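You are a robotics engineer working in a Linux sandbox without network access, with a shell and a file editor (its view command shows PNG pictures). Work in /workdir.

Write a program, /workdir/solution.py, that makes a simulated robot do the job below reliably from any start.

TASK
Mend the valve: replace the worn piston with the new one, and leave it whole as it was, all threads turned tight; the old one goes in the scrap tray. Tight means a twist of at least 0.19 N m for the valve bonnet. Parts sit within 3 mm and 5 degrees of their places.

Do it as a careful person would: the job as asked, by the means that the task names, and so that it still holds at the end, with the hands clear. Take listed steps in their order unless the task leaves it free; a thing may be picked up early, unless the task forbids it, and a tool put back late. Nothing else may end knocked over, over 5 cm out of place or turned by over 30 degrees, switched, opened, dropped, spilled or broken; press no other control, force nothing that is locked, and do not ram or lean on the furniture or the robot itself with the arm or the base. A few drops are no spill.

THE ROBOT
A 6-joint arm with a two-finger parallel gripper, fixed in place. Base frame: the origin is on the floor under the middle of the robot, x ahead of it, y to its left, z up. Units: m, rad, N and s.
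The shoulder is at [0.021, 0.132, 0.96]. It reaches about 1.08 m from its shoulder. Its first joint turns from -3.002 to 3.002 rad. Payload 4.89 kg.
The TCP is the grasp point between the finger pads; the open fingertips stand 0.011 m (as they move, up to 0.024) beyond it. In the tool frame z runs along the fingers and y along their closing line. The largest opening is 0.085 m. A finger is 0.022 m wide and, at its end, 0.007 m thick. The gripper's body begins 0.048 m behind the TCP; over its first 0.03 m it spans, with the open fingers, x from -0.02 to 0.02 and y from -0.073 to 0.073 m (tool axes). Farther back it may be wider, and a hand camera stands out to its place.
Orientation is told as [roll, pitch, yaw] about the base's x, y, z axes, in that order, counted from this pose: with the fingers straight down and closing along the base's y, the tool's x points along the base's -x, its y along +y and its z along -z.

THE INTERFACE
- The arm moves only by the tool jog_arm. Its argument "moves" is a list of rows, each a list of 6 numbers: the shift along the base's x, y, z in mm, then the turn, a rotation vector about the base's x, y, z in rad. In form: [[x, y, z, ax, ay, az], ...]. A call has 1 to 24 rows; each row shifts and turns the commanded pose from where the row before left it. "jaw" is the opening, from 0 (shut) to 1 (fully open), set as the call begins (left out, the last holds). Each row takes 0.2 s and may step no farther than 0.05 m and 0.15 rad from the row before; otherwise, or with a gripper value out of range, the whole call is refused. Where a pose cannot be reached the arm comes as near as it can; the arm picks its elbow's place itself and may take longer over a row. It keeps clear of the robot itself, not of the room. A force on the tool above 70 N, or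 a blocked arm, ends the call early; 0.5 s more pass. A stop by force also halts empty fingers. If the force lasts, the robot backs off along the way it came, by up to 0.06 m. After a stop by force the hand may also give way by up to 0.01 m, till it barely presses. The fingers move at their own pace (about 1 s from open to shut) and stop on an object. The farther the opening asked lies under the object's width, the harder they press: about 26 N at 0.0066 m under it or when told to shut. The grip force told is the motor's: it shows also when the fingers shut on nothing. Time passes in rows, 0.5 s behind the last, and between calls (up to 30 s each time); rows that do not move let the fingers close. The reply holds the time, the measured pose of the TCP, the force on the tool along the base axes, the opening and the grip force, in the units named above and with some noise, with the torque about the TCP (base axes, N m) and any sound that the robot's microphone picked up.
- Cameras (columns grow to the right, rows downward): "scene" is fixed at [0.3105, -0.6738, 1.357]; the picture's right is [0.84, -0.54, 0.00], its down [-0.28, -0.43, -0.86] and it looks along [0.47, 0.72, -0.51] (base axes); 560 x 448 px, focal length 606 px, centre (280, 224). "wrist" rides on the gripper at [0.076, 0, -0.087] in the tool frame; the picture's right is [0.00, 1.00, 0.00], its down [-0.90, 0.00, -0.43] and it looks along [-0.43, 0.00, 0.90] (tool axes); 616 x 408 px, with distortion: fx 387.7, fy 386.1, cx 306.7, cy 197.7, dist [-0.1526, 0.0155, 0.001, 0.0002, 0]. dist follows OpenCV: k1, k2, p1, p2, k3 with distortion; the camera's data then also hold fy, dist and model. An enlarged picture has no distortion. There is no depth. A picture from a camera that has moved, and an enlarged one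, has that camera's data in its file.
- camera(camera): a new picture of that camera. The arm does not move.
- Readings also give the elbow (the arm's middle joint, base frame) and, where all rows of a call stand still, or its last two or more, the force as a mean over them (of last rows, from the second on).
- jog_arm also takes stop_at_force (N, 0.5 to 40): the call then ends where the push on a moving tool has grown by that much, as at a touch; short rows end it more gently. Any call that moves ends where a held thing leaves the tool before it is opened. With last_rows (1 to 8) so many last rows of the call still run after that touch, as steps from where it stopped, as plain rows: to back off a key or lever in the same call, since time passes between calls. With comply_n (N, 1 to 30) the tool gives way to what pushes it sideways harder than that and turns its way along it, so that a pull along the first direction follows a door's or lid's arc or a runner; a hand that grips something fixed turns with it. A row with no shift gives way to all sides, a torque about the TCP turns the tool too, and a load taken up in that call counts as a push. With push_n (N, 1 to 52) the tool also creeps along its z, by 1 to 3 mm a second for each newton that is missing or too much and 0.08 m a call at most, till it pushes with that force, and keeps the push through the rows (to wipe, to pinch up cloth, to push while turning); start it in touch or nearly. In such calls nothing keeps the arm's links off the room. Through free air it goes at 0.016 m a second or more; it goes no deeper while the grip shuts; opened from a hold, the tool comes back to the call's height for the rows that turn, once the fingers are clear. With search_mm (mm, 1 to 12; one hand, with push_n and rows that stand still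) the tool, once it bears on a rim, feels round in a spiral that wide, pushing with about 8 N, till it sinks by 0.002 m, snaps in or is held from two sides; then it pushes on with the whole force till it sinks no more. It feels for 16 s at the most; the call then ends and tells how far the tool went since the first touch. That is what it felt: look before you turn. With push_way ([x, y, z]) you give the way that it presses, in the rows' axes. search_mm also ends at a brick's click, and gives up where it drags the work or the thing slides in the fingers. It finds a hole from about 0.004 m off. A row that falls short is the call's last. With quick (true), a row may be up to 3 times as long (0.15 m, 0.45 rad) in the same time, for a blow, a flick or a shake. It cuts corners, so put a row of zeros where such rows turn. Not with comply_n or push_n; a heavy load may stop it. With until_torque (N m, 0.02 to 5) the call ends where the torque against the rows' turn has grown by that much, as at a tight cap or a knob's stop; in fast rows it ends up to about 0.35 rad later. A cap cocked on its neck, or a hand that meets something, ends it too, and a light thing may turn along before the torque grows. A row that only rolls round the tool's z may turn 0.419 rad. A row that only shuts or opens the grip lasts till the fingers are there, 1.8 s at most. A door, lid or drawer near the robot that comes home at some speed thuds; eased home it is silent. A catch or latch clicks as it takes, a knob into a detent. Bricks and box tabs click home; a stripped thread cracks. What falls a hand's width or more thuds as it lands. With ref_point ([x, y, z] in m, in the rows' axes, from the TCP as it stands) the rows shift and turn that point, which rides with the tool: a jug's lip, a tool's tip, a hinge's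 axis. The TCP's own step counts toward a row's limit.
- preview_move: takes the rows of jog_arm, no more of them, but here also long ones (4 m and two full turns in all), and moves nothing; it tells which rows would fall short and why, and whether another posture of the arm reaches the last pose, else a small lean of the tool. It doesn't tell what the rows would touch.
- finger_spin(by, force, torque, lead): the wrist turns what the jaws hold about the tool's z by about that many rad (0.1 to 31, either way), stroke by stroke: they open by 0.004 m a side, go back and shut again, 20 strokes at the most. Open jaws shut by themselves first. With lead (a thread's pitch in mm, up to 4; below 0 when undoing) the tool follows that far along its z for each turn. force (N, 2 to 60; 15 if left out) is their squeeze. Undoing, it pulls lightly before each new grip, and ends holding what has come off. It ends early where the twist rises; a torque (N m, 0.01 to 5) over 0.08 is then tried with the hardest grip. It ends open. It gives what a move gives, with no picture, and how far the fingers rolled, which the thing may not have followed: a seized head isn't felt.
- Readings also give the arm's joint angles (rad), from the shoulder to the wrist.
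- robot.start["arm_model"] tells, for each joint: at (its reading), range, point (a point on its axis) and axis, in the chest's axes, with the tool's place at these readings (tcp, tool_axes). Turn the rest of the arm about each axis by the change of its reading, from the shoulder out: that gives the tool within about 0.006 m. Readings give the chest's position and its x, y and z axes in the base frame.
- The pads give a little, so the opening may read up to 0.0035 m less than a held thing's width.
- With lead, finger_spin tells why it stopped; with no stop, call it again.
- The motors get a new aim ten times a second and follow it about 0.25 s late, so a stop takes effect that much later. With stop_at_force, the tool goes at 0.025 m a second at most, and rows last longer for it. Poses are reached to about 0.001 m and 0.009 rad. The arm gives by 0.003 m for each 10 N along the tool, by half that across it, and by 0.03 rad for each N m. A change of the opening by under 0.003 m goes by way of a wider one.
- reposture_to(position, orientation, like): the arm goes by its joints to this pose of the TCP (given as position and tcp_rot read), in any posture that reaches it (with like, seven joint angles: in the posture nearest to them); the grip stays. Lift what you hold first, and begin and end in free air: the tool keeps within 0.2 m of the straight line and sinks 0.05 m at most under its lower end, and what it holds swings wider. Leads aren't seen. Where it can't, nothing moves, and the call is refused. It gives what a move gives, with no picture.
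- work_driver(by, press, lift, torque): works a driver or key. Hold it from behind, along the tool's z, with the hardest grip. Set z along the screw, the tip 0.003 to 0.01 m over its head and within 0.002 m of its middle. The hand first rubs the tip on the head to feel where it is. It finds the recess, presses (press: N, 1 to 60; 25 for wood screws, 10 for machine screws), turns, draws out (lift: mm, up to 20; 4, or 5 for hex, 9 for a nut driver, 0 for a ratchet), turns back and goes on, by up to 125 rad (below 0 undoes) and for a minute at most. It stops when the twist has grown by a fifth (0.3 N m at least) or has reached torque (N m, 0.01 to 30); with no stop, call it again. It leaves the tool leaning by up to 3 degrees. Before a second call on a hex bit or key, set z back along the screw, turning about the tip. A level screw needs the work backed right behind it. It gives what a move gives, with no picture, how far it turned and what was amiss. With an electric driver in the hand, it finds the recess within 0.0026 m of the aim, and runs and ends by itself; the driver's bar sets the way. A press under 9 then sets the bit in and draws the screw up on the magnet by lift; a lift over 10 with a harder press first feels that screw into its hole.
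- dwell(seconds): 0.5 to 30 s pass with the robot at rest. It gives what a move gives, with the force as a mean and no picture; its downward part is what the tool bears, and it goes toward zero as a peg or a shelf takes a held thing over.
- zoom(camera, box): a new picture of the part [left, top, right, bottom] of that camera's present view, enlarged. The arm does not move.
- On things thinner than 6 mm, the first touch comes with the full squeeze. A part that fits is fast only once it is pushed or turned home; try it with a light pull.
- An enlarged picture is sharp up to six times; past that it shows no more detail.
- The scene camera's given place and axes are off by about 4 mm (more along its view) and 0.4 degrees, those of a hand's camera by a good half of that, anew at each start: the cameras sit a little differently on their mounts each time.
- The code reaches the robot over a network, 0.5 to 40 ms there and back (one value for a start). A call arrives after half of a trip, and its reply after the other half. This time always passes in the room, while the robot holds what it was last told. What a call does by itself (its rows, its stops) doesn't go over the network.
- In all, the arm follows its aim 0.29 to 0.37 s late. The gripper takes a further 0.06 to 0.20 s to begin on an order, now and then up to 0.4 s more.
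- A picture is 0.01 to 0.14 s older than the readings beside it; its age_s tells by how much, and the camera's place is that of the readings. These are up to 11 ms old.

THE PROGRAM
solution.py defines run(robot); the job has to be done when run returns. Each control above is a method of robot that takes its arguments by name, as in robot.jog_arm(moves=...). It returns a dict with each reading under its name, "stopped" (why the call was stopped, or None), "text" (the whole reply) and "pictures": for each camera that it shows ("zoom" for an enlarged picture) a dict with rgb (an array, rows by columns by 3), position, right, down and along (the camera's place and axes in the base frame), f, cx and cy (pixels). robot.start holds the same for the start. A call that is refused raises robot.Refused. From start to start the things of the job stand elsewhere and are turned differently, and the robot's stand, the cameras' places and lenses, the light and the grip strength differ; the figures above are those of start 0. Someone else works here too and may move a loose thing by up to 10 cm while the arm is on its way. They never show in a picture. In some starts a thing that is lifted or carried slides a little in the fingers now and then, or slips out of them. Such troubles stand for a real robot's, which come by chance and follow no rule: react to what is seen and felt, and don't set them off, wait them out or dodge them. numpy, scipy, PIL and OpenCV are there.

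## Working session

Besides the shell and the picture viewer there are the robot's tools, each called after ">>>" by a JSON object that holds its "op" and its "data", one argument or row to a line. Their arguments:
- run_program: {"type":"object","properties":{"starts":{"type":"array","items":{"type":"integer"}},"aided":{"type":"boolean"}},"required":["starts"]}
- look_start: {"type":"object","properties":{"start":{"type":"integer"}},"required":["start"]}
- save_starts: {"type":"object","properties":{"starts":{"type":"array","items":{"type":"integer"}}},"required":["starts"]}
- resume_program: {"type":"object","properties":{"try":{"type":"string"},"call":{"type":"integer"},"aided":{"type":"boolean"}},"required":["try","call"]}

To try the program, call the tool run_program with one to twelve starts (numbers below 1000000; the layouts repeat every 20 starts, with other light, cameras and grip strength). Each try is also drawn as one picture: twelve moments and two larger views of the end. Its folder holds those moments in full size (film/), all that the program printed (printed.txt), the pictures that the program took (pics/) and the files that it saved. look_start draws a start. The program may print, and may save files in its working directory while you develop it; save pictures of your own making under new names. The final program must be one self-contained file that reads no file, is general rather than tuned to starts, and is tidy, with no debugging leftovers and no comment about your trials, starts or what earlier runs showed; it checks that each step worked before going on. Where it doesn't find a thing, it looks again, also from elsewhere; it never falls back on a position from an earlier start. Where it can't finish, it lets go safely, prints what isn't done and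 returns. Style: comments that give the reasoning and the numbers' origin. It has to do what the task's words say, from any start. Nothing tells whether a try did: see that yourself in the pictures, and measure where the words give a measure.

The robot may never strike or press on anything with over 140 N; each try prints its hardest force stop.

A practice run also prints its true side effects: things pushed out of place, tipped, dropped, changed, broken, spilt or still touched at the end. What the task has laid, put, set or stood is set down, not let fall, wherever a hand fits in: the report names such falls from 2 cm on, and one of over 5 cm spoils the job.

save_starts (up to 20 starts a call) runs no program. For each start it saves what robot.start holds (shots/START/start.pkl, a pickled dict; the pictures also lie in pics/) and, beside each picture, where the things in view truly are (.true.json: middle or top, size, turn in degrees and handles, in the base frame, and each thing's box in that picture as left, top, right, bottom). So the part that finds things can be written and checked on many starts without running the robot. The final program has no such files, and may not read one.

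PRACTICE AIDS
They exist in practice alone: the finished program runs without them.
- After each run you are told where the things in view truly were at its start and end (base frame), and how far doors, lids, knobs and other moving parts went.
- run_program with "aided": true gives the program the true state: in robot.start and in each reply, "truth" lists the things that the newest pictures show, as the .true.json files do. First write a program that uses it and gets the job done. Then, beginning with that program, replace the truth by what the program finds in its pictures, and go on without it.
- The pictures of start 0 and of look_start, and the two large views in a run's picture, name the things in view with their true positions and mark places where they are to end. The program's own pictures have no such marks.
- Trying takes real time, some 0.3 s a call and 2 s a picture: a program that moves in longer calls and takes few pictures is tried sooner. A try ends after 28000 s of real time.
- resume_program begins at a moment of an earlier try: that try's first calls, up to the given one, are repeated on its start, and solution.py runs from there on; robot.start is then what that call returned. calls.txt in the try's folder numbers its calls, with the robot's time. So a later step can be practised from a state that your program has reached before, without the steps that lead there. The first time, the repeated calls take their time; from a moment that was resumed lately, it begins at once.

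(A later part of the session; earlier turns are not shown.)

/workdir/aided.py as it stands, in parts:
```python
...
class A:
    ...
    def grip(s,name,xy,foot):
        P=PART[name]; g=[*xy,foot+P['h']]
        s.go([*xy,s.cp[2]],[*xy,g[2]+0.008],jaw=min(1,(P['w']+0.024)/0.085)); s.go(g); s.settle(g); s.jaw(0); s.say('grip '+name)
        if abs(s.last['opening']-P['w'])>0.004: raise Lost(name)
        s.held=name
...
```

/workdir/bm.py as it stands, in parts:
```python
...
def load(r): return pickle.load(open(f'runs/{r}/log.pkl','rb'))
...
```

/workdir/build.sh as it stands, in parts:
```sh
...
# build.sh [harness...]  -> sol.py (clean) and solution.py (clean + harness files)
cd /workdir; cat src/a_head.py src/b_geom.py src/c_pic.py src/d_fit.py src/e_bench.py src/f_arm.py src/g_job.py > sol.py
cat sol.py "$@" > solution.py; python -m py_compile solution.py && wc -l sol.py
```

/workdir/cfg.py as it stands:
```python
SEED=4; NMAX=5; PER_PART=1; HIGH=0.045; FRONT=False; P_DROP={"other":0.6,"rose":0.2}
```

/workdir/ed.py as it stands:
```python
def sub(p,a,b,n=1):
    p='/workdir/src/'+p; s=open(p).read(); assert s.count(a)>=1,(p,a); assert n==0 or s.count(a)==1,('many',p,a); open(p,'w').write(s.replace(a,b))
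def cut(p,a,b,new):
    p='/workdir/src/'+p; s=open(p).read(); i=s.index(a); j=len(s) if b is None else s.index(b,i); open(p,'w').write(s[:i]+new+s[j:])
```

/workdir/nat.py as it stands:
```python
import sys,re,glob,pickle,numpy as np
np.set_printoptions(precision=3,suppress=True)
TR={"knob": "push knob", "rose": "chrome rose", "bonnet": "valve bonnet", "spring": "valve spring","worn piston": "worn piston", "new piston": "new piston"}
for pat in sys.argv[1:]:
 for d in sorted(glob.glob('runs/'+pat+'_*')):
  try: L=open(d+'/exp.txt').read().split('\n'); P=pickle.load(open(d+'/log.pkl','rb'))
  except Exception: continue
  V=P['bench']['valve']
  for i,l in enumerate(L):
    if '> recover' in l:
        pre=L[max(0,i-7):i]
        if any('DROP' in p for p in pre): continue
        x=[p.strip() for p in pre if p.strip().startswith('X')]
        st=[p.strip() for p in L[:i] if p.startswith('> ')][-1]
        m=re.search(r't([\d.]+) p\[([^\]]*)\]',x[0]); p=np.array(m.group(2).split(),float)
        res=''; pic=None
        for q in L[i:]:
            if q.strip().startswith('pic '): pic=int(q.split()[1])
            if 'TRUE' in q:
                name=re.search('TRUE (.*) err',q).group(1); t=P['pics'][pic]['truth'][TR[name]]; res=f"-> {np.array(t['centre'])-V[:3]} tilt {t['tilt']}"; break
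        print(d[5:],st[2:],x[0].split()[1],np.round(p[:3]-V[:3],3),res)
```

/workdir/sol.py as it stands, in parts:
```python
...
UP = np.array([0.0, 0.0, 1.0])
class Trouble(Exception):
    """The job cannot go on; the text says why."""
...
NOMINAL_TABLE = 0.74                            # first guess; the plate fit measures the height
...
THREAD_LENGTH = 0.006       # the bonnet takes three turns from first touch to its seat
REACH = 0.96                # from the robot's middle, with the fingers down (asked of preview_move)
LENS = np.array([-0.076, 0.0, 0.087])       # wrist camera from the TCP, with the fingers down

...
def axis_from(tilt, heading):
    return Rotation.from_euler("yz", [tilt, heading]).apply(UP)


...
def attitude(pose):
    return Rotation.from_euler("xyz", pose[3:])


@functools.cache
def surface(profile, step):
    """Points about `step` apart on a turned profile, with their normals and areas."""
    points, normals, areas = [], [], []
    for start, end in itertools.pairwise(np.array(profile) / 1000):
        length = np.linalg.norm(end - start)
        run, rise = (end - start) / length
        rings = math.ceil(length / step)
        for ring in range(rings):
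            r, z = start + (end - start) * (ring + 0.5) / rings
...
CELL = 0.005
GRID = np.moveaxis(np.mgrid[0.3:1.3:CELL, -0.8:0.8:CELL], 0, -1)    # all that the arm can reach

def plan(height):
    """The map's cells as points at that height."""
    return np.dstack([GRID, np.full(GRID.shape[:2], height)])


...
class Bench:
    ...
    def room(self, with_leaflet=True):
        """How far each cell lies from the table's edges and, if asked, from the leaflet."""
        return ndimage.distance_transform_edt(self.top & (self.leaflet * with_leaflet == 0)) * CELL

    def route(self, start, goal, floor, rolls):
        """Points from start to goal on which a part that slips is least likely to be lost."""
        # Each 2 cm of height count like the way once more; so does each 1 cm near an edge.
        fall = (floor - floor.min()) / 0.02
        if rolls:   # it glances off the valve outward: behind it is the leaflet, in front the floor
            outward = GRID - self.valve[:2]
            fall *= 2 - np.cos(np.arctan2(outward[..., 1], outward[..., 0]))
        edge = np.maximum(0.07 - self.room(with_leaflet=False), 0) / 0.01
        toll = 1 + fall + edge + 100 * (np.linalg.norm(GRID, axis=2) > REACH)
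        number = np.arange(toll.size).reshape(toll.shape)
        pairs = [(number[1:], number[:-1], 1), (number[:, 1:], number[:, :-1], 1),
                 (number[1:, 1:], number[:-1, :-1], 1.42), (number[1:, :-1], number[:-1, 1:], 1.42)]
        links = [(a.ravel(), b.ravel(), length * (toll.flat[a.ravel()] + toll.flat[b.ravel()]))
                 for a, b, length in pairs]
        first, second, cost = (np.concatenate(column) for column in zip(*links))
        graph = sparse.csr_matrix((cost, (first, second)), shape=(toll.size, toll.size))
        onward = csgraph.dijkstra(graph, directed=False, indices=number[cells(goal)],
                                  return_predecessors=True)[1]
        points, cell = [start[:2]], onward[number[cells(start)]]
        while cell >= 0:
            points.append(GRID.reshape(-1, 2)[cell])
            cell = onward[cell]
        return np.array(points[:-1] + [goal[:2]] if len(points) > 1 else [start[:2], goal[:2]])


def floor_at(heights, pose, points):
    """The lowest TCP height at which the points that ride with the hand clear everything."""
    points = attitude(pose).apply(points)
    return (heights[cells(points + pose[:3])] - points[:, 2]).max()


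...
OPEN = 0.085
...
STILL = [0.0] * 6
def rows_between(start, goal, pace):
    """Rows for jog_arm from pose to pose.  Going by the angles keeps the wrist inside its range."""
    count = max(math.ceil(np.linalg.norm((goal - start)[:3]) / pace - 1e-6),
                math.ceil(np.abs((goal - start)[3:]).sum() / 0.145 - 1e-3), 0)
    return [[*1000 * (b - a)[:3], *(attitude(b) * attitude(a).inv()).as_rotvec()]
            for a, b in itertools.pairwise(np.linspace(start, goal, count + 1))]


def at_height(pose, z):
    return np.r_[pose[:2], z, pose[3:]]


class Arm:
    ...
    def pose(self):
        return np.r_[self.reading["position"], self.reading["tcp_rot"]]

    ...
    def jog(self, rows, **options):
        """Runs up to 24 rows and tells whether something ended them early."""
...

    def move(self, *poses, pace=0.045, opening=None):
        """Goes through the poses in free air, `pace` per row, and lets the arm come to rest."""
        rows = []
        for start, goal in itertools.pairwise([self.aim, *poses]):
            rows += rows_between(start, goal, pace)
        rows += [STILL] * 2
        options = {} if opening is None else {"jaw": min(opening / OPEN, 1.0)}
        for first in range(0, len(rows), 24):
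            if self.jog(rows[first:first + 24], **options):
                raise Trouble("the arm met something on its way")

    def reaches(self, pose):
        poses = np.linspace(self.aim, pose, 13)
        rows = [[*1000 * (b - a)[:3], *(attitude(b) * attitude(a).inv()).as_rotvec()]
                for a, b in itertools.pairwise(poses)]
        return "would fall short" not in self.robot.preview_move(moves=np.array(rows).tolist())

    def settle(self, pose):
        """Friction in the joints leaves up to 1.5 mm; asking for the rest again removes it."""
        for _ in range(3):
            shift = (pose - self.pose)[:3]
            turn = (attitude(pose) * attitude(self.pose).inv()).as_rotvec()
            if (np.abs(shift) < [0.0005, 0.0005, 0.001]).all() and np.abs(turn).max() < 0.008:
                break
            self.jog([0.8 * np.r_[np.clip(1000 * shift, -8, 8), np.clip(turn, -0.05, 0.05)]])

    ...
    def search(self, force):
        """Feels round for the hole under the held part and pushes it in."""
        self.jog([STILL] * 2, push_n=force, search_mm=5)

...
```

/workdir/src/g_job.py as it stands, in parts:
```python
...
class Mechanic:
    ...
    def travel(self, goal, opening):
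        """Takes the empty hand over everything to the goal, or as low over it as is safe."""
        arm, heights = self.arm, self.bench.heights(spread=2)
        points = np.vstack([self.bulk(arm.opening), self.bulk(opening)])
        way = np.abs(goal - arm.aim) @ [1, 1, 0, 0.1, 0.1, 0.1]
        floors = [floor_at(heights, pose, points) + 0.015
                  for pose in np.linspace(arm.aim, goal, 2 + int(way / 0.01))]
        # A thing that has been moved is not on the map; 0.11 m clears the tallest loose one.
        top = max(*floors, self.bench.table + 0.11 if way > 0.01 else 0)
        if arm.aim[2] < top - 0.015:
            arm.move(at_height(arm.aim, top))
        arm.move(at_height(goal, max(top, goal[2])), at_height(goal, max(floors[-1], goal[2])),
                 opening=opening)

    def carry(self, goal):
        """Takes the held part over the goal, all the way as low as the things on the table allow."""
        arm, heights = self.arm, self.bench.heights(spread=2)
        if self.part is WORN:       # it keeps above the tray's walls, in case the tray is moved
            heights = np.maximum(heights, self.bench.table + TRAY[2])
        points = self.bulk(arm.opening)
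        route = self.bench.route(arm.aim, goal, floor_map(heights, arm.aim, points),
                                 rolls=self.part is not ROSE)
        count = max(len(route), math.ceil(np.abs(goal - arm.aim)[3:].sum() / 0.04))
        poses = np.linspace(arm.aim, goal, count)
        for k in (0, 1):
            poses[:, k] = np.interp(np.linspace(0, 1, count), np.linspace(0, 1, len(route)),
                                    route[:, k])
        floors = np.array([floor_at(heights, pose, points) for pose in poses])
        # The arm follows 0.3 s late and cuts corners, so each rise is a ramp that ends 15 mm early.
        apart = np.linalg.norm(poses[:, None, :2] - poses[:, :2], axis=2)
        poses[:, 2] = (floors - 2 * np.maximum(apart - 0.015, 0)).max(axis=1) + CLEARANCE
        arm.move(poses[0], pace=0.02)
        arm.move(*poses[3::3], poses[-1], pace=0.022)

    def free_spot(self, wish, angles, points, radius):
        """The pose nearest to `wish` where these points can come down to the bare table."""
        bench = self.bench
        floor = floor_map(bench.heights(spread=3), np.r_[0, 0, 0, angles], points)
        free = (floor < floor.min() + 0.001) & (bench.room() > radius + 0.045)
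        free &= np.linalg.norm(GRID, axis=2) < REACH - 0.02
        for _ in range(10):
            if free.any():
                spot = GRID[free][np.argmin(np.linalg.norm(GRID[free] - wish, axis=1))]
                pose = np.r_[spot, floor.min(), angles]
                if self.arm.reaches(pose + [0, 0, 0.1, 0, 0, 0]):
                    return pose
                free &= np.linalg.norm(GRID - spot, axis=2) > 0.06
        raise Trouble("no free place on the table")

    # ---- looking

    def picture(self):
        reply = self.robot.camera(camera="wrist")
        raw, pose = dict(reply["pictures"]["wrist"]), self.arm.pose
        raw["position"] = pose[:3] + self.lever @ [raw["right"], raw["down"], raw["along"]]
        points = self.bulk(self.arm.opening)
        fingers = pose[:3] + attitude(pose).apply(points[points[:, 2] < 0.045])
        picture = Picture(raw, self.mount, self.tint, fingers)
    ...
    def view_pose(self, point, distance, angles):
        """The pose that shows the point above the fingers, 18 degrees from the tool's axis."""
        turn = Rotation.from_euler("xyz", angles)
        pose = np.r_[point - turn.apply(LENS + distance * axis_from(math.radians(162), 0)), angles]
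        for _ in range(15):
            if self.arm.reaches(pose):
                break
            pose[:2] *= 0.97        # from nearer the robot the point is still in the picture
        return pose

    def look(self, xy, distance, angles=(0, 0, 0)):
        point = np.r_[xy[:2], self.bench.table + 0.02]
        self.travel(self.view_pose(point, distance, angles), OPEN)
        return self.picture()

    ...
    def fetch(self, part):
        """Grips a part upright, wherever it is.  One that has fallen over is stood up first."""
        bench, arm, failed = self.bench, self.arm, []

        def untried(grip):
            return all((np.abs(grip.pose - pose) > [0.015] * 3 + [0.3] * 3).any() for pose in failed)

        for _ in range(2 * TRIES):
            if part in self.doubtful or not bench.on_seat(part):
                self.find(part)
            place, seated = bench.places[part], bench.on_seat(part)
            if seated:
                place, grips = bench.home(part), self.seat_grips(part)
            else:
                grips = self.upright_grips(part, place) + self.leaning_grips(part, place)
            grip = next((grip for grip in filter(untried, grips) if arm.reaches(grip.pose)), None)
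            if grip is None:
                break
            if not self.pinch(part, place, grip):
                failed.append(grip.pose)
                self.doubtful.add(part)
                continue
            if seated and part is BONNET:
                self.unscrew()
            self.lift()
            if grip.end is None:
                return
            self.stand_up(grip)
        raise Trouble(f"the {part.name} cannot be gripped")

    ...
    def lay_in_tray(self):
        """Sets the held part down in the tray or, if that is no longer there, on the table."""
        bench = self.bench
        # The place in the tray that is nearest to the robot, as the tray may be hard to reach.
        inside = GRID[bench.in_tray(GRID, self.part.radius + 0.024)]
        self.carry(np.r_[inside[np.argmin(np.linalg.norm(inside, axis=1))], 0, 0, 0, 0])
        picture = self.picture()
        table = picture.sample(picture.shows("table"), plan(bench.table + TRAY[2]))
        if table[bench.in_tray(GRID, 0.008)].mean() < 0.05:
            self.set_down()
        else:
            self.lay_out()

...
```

```bash
cd /workdir && tail -12 runs/025_start19/exp.txt | sed 's/  */ /g' | cut -c1-260; python - <<'E'
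import pickle,numpy as np
s=pickle.load(open('/workdir/shots/0/start.pkl','rb'))
m=s['arm_model']
print({k:v for k,v in m.items() if k!='joints'} if isinstance(m,dict) else type(m))
for j in (m['joints'] if isinstance(m,dict) and 'joints' in m else []): print(j)
E
```

```text
 !! ['stops so far: 1, the hardest at 75 N', 'stopped in row 5: the force on the tool passed its limit at 75 N (the readings are from after the stop); the commanded pose is now the measured one'] | t285.6 p[ 0.9235 -0.0101 0.7962 -0.145 0.117 0.332 ] o0.0373 F
 X carry [0.745 0.18 0.7954 0. 1.0821 1.5708] Trouble('the arm met something on its way') | t285.6 p[ 0.9235 -0.0101 0.7962 -0.145 0.117 0.332 ] o0.0373 F[3.5, 1.1, -4.1] Tz-0.04
 X stand_up Trouble('the arm met something on its way') | t285.6 p[ 0.9235 -0.0101 0.7962 -0.145 0.117 0.332 ] o0.0373 F[3.5, 1.1, -4.1] Tz-0.04
 X fetch Trouble('the arm met something on its way') | t285.6 p[ 0.9235 -0.0101 0.7962 -0.145 0.117 0.332 ] o0.0373 F[3.5, 1.1, -4.1] Tz-0.04
X take_off Trouble('the arm met something on its way') | t285.6 p[ 0.9235 -0.0101 0.7962 -0.145 0.117 0.332 ] o0.0373 F[3.5, 1.1, -4.1] Tz-0.04
> withdraw 
 > set_down 
 !! ['stops so far: 1, the hardest at 75 N'] | t287.5 p[ 0.9241 -0.0105 0.7809 -0.14 0.124 0.332 ] o0.0373 F[0.5, 0.2, -1.6] Tz-0.02
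 < feel 0.7584 3 = True | t287.5 p[ 0.9241 -0.0105 0.7809 -0.14 0.124 0.332 ] o0.0373 F[0.5, 0.2, -1.6] Tz-0.02
 !! ['stops so far: 1, the hardest at 75 N'] | t288.7 p[ 0.9241 -0.0105 0.7809 -0.14 0.124 0.332 ] o0.0575 F[-0.3, 0.5, -0.1] Tz-0.01
 !! ['stops so far: 1, the hardest at 75 N'] | t289.8 p[ 0.9247 -0.0096 0.7808 -0.14 0.124 0.332 ] o0.0676 F[0.0, -0.2, -0.4] Tz0.05
 !! ['out of reach, approached as far as the arm can: row 5 (row 5: joint 3 at its end (1 is at the shoulder); short by 0.007 m and 0.0 rad)', 'stops so far: 1, the hardest at 75 N'] | t291.4 p[ 0.9231 -0.0104 0.9943 -0.145 0.114 0.333 ] o0.0676 F[0.3, -0.1, 0
{'at': [0.28728, -0.13631, 0.0, 1.95041, 1.8141, 1.5708, 0.28728], 'range': [[-2.96706, 2.96706], [-1.65806, 1.95477], [0.0, 0.0], [0.03491, 2.86234], [-1.15192, 4.76475], [-2.96706, 2.96706], [-3.05433, 3.05433]], 'point': [[0.06, 0.0, 0.0], [0.0209, 0.1323, 0.0], [0.0209, 0.1323, 0.0], [0.0026, -0.0096, 0.4211], [0.3675, 0.0981, 0.3266], [0.3315, 0.2199, 0.3266], [0.4274, 0.2483, 0.2267]], 'axis': [[0.0, 0.0, 1.0], [-0.2833, 0.959, 0.0], [0.0, 0.0, 0.0], [-0.2833, 0.959, 0.0], [0.2833, -0.959, 0.0], [-0.959, -0.2833, 0.0], [0.0, 0.0, -1.0]], 'slides': [False, False, False, False, False, False, False], 'tcp': [0.4274, 0.2483, 0.0846], 'tool_axes': [[-1.0, 0.0, 0.0], [0.0, 1.0, 0.0], [0.0, 0.0, -1.0]]}
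```

View /workdir/runs/025_start19/film.png

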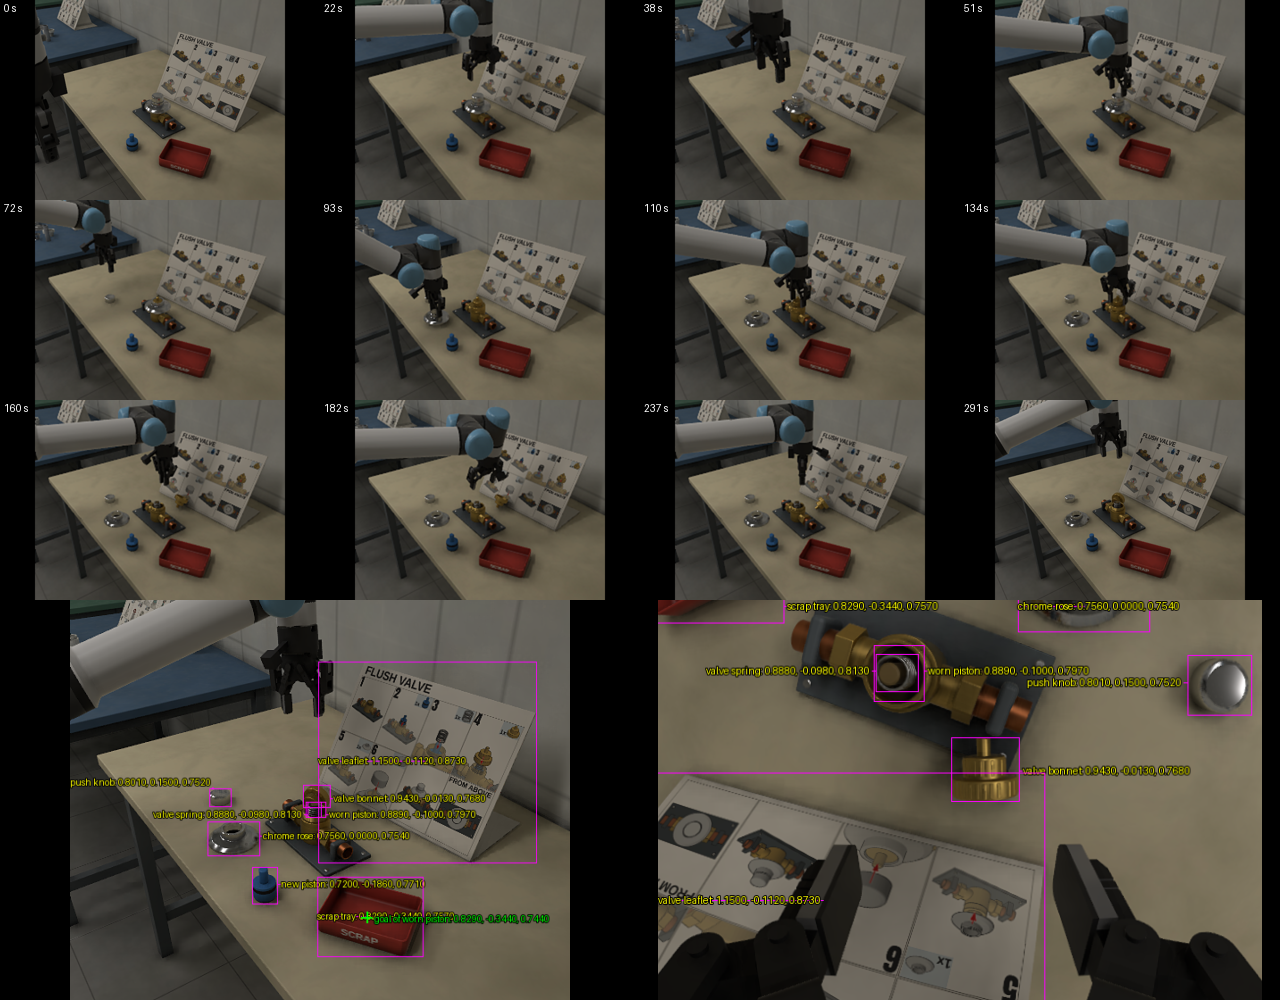

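```bash
cd /workdir && grep -c "out of reach" runs/016_*/exp.txt runs/024_*/exp.txt runs/025_*/exp.txt | grep -v ":0"; grep -h -B1 -A1 "out of reach" runs/016_*/exp.txt runs/024_*/exp.txt runs/025_start{1,6,7,9,16}/exp.txt | sed 's/  */ /g; s/out of reach, approached as far as the arm can//; s/joint 3 at its end (1 is at the shoulder);//' | cut -c1-150 | head -24; grep -h "!!" runs/02[45]_*/exp.txt | sed 's/|.*//; s/[0-9.]\+/N/g; s/^ *//' | cut -c1-130 | sort | uniq -c | sort -rn | head -20; python nat.py 024 2>&1 | tail -12
```

```text
runs/024_start0/exp.txt:6
runs/024_start14/exp.txt:1
runs/024_start4/exp.txt:1
runs/024_start6/exp.txt:2
runs/025_start1/exp.txt:3
runs/025_start11/exp.txt:17
runs/025_start15/exp.txt:1
runs/025_start19/exp.txt:4
runs/025_start7/exp.txt:1
runs/025_start9/exp.txt:1
 < free_spot [0.6802 0.3502] (0,1.0821,1.5708) [(5874, 3)] 0.0230 = [0.68 0.35 0.7682 0. 1.0821 1.5708] | t156.9 p[ 0.9071 0.0689 0.7811 0. -0.176 -0.
 !! [': row 13 (row 13:  short by 0.01 m and 0.07 rad)'] | t162.0 p[0.8698 0.2109 0.7961 0.005 0.332 0.169 ] o0.046 F[-0.1, -0.1, 0.1] Tz0.01
 < carry [0.68 0.35 0.7682 0. 1.0821 1.5708] = None | t164.3 p[ 0.8001 0.26 0.7895 -0.223 0.475 0.55 ] o0.046 F[0.0, -0.6, -0.1] Tz-0.05
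--
 < free_spot [0.6802 0.3502] (0,1.0821,1.5708) [(6405, 3)] 0.0295 = [0.68 0.31 0.7762 0. 1.0821 1.5708] | t379.2 p[ 0.8682 0.0411 0.7847 -0.005 -0.173
 !! [': row 17 (row 17:  short by 0.005 m and 0.035 rad)'] | t385.2 p[ 0.874 0.2026 0.7965 0.002 0.37 -0.306 ] o0.0579 F[0.3, 0.2, -1.2] Tz0.0
 !! [': row 1 (row 1:  short by 0.006 m and 0.035 rad)'] | t386.1 p[ 0.8672 0.208 0.7967 -0.009 0.382 -0.256 ] o0.0579 F[-0.2, -0.7, -1.9] Tz-0.01
 < carry [0.68 0.31 0.7762 0. 1.0821 1.5708] = None | t386.1 p[ 0.8672 0.208 0.7967 -0.009 0.382 -0.256 ] o0.0579 F[-0.2, -0.7, -1.9] Tz-0.01
--
 > examine bonnet [0.8666 0.2095]
 !! [': row 2 (row 2:  short by 0.034 m and 0.0 rad)'] | t390.8 p[ 0.8658 0.2086 0.8149 -0.007 0.377 -0.256 ] o0.0784 F[0.2, -0.5, 0.1] Tz0.01
 pic 36 [ 0.865 0.209 0.9121 0. 0.002 -0.002 ]
--
 < free_spot [0.6802 0.3502] (0,1.0677,1.5708) [(6029, 3)] 0.0210 = [0.62 0.37 0.7637 0. 1.0677 1.5708] | t766.3 p[ 0.8182 -0.0573 0.7768 0.005 -0.527
 !! [': row 5 (row 5:  short by 0.017 m and 0.087 rad)'] | t775.8 p[ 0.7789 0.2928 0.8241 -0.007 0.559 0.508 ] o0.041 F[0.0, 0.0, -0.1] Tz0.0
 < carry [0.62 0.37 0.7637 0. 1.0677 1.5708] = None | t775.8 p[ 0.7789 0.2928 0.8241 -0.007 0.559 0.508 ] o0.041 F[0.0, 0.0, -0.1] Tz0.0
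--
 > examine worn piston [0.7789 0.2921]
 !! [': row 2 (row 2:  short by 0.01 m and 0.0 rad)'] | t781.1 p[ 0.7777 0.2926 0.8418 -0.001 0.55 0.511 ] o0.0608 F[-1.3, 0.8, 0.1] Tz0.01
 pic 69 [ 0.7783 0.2916 0.9111 -0.004 0.004 -0.005 ]
--
> withdraw 
 !! [': row 5 (row 5:  short by 0.007 m and 0.0 rad)'] | t622.5 p[ 0.8724 -0.1777 1.1053 -0.006 -0.003 0.01 ] o0.0851 F[-0.4, -0.2, -0.2] Tz0.0
--
     37 !! ['out of reach, approached as far as the arm can: row N (row N: joint N at its end (N is at the shoulder); short by N m and N r
     26 !! ['heard: pop'] 
     18 !! ['heard: snap'] 
     16 !! ['stopped in row N: the torque grew by the amount asked; the commanded pose is now the measured one'] 
     11 !! ['heard: thud'] 
      8 !! ['stopped in row N: the held thing left the tool; the commanded pose is now the measured one'] 
      3 !! ['stops so far: N, the hardest at N N'] 
      2 !! ['the tool went since the first touch: [-N, N, N]', 'stopped in row N: it sank and bears again, or is held from two sides; the 
      2 !! ['the tool went since the first touch: [-N, N, -N]'] 
      2 !! ['the tool went since the first touch: [-N, -N, -N]'] 
      1 !! ['the tool went since the first touch: [N, N, N]', 'stopped in row N: it sank and bears again, or is held from two sides; the c
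      1 !! ['the tool went since the first touch: [-N, -N, -N]', 'stopped in row N: it sank and bears again, or is held from two sides; th
      1 !! ['stops so far: N, the hardest at N N', 'stopped in row N: the force on the tool passed its limit at N N (the readings are from
      1 !! ['heard: thud, thud'] 
024_start4 put_on spring carry [0.069 0.009 0.101] -> [0.085 0.04  0.012] tilt 0
024_start9 scrap carry [ 0.047 -0.195  0.117] -> [ 0.065 -0.185  0.02 ] tilt 90
024_start9 put_on bonnet carry [-0.003  0.269  0.06 ] -> [-0.001  0.269  0.024] tilt 0
024_start9 put_on knob feel [-0.09   0.253  0.046] -> [-0.096  0.246  0.011] tilt 0
```

```bash
cd /workdir && python - <<'E'
import pickle,numpy as np,glob,re
from scipy.spatial.transform import Rotation
print({(tuple(np.round(s['chest position'],3)),str(np.round(s['chest axes'],3).tolist())) for s in (pickle.load(open(f'shots/{i}/start.pkl','rb')) for i in range(20))})
for i in (0,5,13):
    m=pickle.load(open(f'shots/{i}/start.pkl','rb')); print(m['position'],m['tcp_rot'],m['arm_model']['point'][0],m['arm_model']['at'])
def slack(p):
    up=Rotation.from_euler('xyz',p[3:]).apply([0,0,1]); w=p[:3]+0.242*up-[0.06,0,0.96]
    out=np.sqrt(w[0]**2+w[1]**2-0.134**2); h=np.arctan2(w[1],w[0])-np.arctan2(0.134,out)
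    lean=np.arctan2(up[0]*np.cos(h)+up[1]*np.sin(h),up[2])
    return 0.817-np.hypot(out-0.1*np.cos(lean),w[2]+0.1*np.sin(lean))
S=[];O=[]
for f in glob.glob('runs/02[45]_*/exp.txt'):
    for l in open(f):
        m=re.search(r'p\[([^\]]*)\] o',l)
        if m: (S if 'out of reach' in l else O).append(slack(np.array(m.group(1).split(),float)))
        m=re.search(r'pic \d+ \[([^\]]*)\]',l)
        if m: O.append(slack(np.array(m.group(1).split(),float)))
print(np.round(np.sort(S)*1000,1)); print(np.round(np.sort(O)[:200:5]*1000,1))
E
grep -h "joint angles" runs/025_start1/calls.txt | head -2; head -5 runs/025_start1/calls.txt | cut -c1-200
```

```text
{((np.float64(-0.0), np.float64(-0.0), np.float64(0.96)), '[[1.0, -0.0, 0.0], [0.0, 1.0, 0.0], [0.0, 0.0, 1.0]]'), ((np.float64(-0.0), np.float64(0.0), np.float64(0.96)), '[[1.0, 0.0, 0.0], [0.0, 1.0, 0.0], [0.0, 0.0, 1.0]]')}
[0.4273, 0.2483, 1.0445] [0.0, 0.0, 0.0] [0.06, 0.0, 0.0] [0.28728, -0.13631, 0.0, 1.95041, 1.8141, 1.5708, 0.28728]
[0.3543, -0.2694, 1.0332] [0.0, 0.0, 0.0] [0.06, 0.0, 0.0] [-1.08367, -0.24766, 0.0, 2.06804, 1.82038, 1.5708, -1.08367]
[0.5775, -0.2465, 1.0094] [0.0, 0.0, 0.0] [0.06, 0.0, 0.0] [-0.67998, 0.20333, 0.0, 1.6914, 1.89543, 1.57149, -0.68015]
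[-0.1 -0.1 -0.1 -0.1 -0.1 -0.1 -0.1 -0.  -0.  -0.   0.1  0.1  0.1  0.2
  0.2  0.2  0.2  0.2  0.3  0.3  0.3  0.4  0.4  0.5  0.5  0.5  0.5  0.5
  0.5  0.5  0.6  0.7  0.7  0.8  0.8  1.1  1.3]
[-0.1 -0.1 -0.   0.1  0.2  0.2  0.2  0.3  0.4  0.5  0.5  0.7  0.7  0.8
  0.9  1.2  1.7  1.9  2.2  2.8  3.3  3.7  3.9  4.   4.4  4.6  4.9  5.4
  5.9  6.4  7.   8.3  8.8  9.   9.6 10.  10.4 10.6 10.7 11.4]
1 1.4 s preview_move
2 3.9 s jog_arm
3 3.9 s camera
4 5.4 s preview_move
5 7.3 s jog_arm
```

```bash
cd /workdir && cat > e5.py <<'E'
from ed import *
sub('b_geom.py','''REACH = 0.96                # from the robot's middle, with the fingers down (asked of preview_move)
''','')
sub('b_geom.py','''    return Rotation.from_euler("xyz", pose[3:])
''','''    return Rotation.from_euler("xyz", pose[..., 3:])


def within_reach(poses):
    """The poses, drawn in toward the robot as far as the arm needs; lengths from the arm's model.

    A low pose counts as 0.17 m over the table, as the hand has to rise that far to pass the valve.
    """
    poses = np.array(poses, float)
    up = attitude(poses).apply(UP).T
    for _ in range(3):
        x, y = poses.T[0] + 0.242 * up[0] - 0.06, poses.T[1] + 0.242 * up[1]    # the wrist
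        z = np.maximum(poses.T[2], NOMINAL_TABLE + 0.17) + 0.242 * up[2] - 0.96
        out = np.sqrt(x ** 2 + y ** 2 - 0.134 ** 2)
        heading = np.arctan2(y, x) - np.arctan2(0.134, out)                     # the first joint
        lean = np.arctan2(up[0] * np.cos(heading) + up[1] * np.sin(heading), up[2])
        # Upper arm and forearm span 0.817 m; the last joint turns 3.05 rad each way.
        short = np.maximum(np.hypot(out - 0.1 * np.cos(lean), z + 0.1 * np.sin(lean)) - 0.812, 0)
        poses.T[:2] -= short * np.array([x, y]) / out
        poses.T[5] = np.clip(poses.T[5], heading - 2.97, heading + 2.97)
    return poses


def reachable(poses):
    return np.abs(within_reach(poses) - poses).max(axis=-1) < 1e-4
''')
sub('c_pic.py','''GRID = np.moveaxis(np.mgrid[0.3:1.3:CELL''','''GRID = np.moveaxis(np.mgrid[0.3:1.3:CELL''')
sub('e_bench.py','100 * (np.linalg.norm(GRID, axis=2) > REACH)','100 * ~reach_map((0, 0, 0))')
sub('e_bench.py','''def floor_at(''','''@functools.cache
def reach_map(angles):
    """For each cell, whether the hand can be over it at these angles."""
    poses = np.c_[plan(NOMINAL_TABLE).reshape(-1, 3), np.tile(angles, (GRID.size // 2, 1))]
    with np.errstate(invalid="ignore"):     # some of these put the wrist into the robot's column
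        return reachable(poses).reshape(GRID.shape[:2])


def floor_at(''')
cut('f_arm.py','    def move(self','    def settle(','''    def move(self, *poses, pace=0.045, opening=None):
        """Goes through the poses in free air, `pace` per row, and lets the arm come to rest."""
        rows = []
        for start, goal in itertools.pairwise([self.aim, *within_reach(poses)]):
            rows += rows_between(start, goal, pace)
        rows += [STILL] * 2
        options = {} if opening is None else {"jaw": min(opening / OPEN, 1.0)}
        for first in range(0, len(rows), 24):
            if self.jog(rows[first:first + 24], **options):
                raise Trouble("the arm met something on its way")
            if "out of reach" in self.reading["text"]:
                raise Trouble("the way leads out of the arm's reach")

''')
cut('g_job.py','        way = np.abs(goal - arm.aim)','    def carry(','''        way = np.abs(goal - arm.aim) @ [1, 1, 0, 0.1, 0.1, 0.1]
        poses = within_reach(np.linspace(arm.aim, goal, 2 + int(way / 0.01)))
        floors = [floor_at(heights, pose, points) + 0.015 for pose in poses]
        # A thing that has been moved is not on the map; 0.11 m clears the tallest loose one.
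        top = max(*floors, self.bench.table + 0.11 if way > 0.01 else 0)
        if arm.aim[2] < top - 0.015:
            arm.move(at_height(arm.aim, top))
        poses[:, 2] = np.linspace(arm.aim[2], max(top, goal[2]), len(poses))
        arm.move(*poses[4::4], poses[-1], at_height(poses[-1], max(floors[-1], goal[2])),
                 opening=opening)

''')
sub('g_job.py','''        floors = np.array([floor_at(heights, pose, points) for pose in poses])
''','''        poses = within_reach(poses)
        floors = np.array([floor_at(heights, pose, points) for pose in poses])
''')
cut('g_job.py','        free = (floor < floor.min()','    # ---- looking','''        free = (floor < floor.min() + 0.001) & (bench.room() > radius + 0.045) & reach_map(angles)
        if not free.any():
            raise Trouble("no free place on the table")
        spot = GRID[free][np.argmin(np.linalg.norm(GRID[free] - wish, axis=1))]
        return np.r_[spot, floor.min(), angles]

''')
cut('g_job.py','        pose = np.r_[point - turn.apply(LENS','    def look(','''        offset = turn.apply(LENS + distance * axis_from(math.radians(162), 0))
        return within_reach(np.r_[point - offset, angles])  # from nearer in, the point still shows

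''')
sub('g_job.py','''        bench, arm, failed = self.bench, self.arm, []

        def untried(grip):
            return all((np.abs(grip.pose - pose) > [0.015] * 3 + [0.3] * 3).any() for pose in failed)
''','''        bench, failed = self.bench, []

        def worth_trying(grip):
            return reachable(grip.pose) and not any(
                (np.abs(grip.pose - pose) < [0.015] * 3 + [0.3] * 3).all() for pose in failed)
''')
sub('g_job.py','next((grip for grip in filter(untried, grips) if arm.reaches(grip.pose)), None)','next(filter(worth_trying, grips), None)')
sub('g_job.py','''        self.carry(np.r_[inside[np.argmin(np.linalg.norm(inside, axis=1))], 0, 0, 0, 0])
''','''        spot = inside[np.argmin(np.linalg.norm(inside, axis=1))]
        poses = np.array([np.r_[spot, 0, 0, pitch, 0] for pitch in (0, -0.2, -0.4, -0.6)])
        self.carry(poses[np.argmax(reachable(poses))])      # a leaning hand reaches farther
''')
E
python e5.py && grep -n "REACH\|reaches" src/*.py; ./build.sh harness.py cfg.py inject.py; python - <<'E'
from sol import *
import time
t=time.time(); m=reach_map((0,0,0)); print(time.time()-t, GRID[m][:,0].max(), GRID[reach_map((0,-0.35,0))][:,0].max(), GRID[reach_map((0,1.08,1.57))].max(0), m[0].sum(), m.shape)
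print(within_reach([1.02,-0.07,0.9,0,-0.3,-1.57]), within_reach([[0.85,-0.35,0.9,0,0,2.5],[0.7,0,1.1,0,0,0]]), reachable(np.array([0.7,0,1.1,0,0,0])))
E
```

```text
src/g_job.py:178:            if score > 0.55:        # a tray in full view reaches 0.8
src/g_job.py:203:        # Standing parts reach 0.85 and fallen ones 0.7 at most; a coil reaches 0.7 and 0.55.
src/g_job.py:431:        self.carry(poses[np.argmax(reachable(poses))])      # a leaning hand reaches farther
1524 sol.py
0.24146318435668945 0.9550000000000001 1.045 [0.975 0.61 ] 320 (200, 320)
[ 0.96251264 -0.07009078  0.9         0.         -0.3        -1.57      ] [[ 0.85       -0.35        0.9         0.          0.          2.39724051]
 [ 0.7         0.          1.1         0.          0.          0.        ]] True
```

```bash
cd /workdir && cat nat.py; sed -i "s/'> recover'/('> recover','> after_slip')/" nat.py; for b in 013 014 015 016 017 018 019 024 025; do python nat.py $b 2>&1 | cut -c1-120; done; ls runs | cut -c1-3 | sort | uniq -c | tr '\n' ' '
```

```text
import sys,re,glob,pickle,numpy as np
np.set_printoptions(precision=3,suppress=True)
TR={"knob": "push knob", "rose": "chrome rose", "bonnet": "valve bonnet", "spring": "valve spring","worn piston": "worn piston", "new piston": "new piston"}
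for pat in sys.argv[1:]:
 for d in sorted(glob.glob('runs/'+pat+'_*')):
  try: L=open(d+'/exp.txt').read().split('\n'); P=pickle.load(open(d+'/log.pkl','rb'))
  except Exception: continue
  V=P['bench']['valve']
  for i,l in enumerate(L):
    if '> recover' in l:
        pre=L[max(0,i-7):i]
        if any('DROP' in p for p in pre): continue
        x=[p.strip() for p in pre if p.strip().startswith('X')]
        st=[p.strip() for p in L[:i] if p.startswith('> ')][-1]
        m=re.search(r't([\d.]+) p\[([^\]]*)\]',x[0]); p=np.array(m.group(2).split(),float)
        res=''; pic=None
        for q in L[i:]:
            if q.strip().startswith('pic '): pic=int(q.split()[1])
            if 'TRUE' in q:
                name=re.search('TRUE (.*) err',q).group(1); t=P['pics'][pic]['truth'][TR[name]]; res=f"-> {np.array(t['centre'])-V[:3]} tilt {t['tilt']}"; break
        print(d[5:],st[2:],x[0].split()[1],np.round(p[:3]-V[:3],3),res)
Traceback (most recent call last):
  File "/workdir/nat.py", line 10, in <module>
    if ('> recover','> after_slip') in l:
       ^^^^^^^^^^^^^^^^^^^^^^^^^^^^^^^^^
TypeError: 'in <string>' requires string as left operand, not tuple
Traceback (most recent call last):
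  File "/workdir/nat.py", line 10, in <module>
    if ('> recover','> after_slip') in l:
       ^^^^^^^^^^^^^^^^^^^^^^^^^^^^^^^^^
TypeError: 'in <string>' requires string as left operand, not tuple
Traceback (most recent call last):
  File "/workdir/nat.py", line 10, in <module>
    if ('> recover','> after_slip') in l:
       ^^^^^^^^^^^^^^^^^^^^^^^^^^^^^^^^^
TypeError: 'in <string>' requires string as left operand, not tuple
Traceback (most recent call last):
  File "/workdir/nat.py", line 10, in <module>
    if ('> recover','> after_slip') in l:
       ^^^^^^^^^^^^^^^^^^^^^^^^^^^^^^^^^
TypeError: 'in <string>' requires string as left operand, not tuple
Traceback (most recent call last):
  File "/workdir/nat.py", line 10, in <module>
    if ('> recover','> after_slip') in l:
       ^^^^^^^^^^^^^^^^^^^^^^^^^^^^^^^^^
TypeError: 'in <string>' requires string as left operand, not tuple
Traceback (most recent call last):
  File "/workdir/nat.py", line 10, in <module>
    if ('> recover','> after_slip') in l:
       ^^^^^^^^^^^^^^^^^^^^^^^^^^^^^^^^^
TypeError: 'in <string>' requires string as left operand, not tuple
Traceback (most recent call last):
  File "/workdir/nat.py", line 10, in <module>
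    if ('> recover','> after_slip') in l:
       ^^^^^^^^^^^^^^^^^^^^^^^^^^^^^^^^^
TypeError: 'in <string>' requires string as left operand, not tuple
Traceback (most recent call last):
  File "/workdir/nat.py", line 10, in <module>
    if ('> recover','> after_slip') in l:
       ^^^^^^^^^^^^^^^^^^^^^^^^^^^^^^^^^
TypeError: 'in <string>' requires string as left operand, not tuple
      1 002       1 003       1 004       1 005       1 006       1 007       1 008       1 009       4 010      12 011       1 012       2 013      12 014      12 015      12 016       4 017      12 018      12 019       1 020       1 021       1 022      12 023      12 024      12 025 
```

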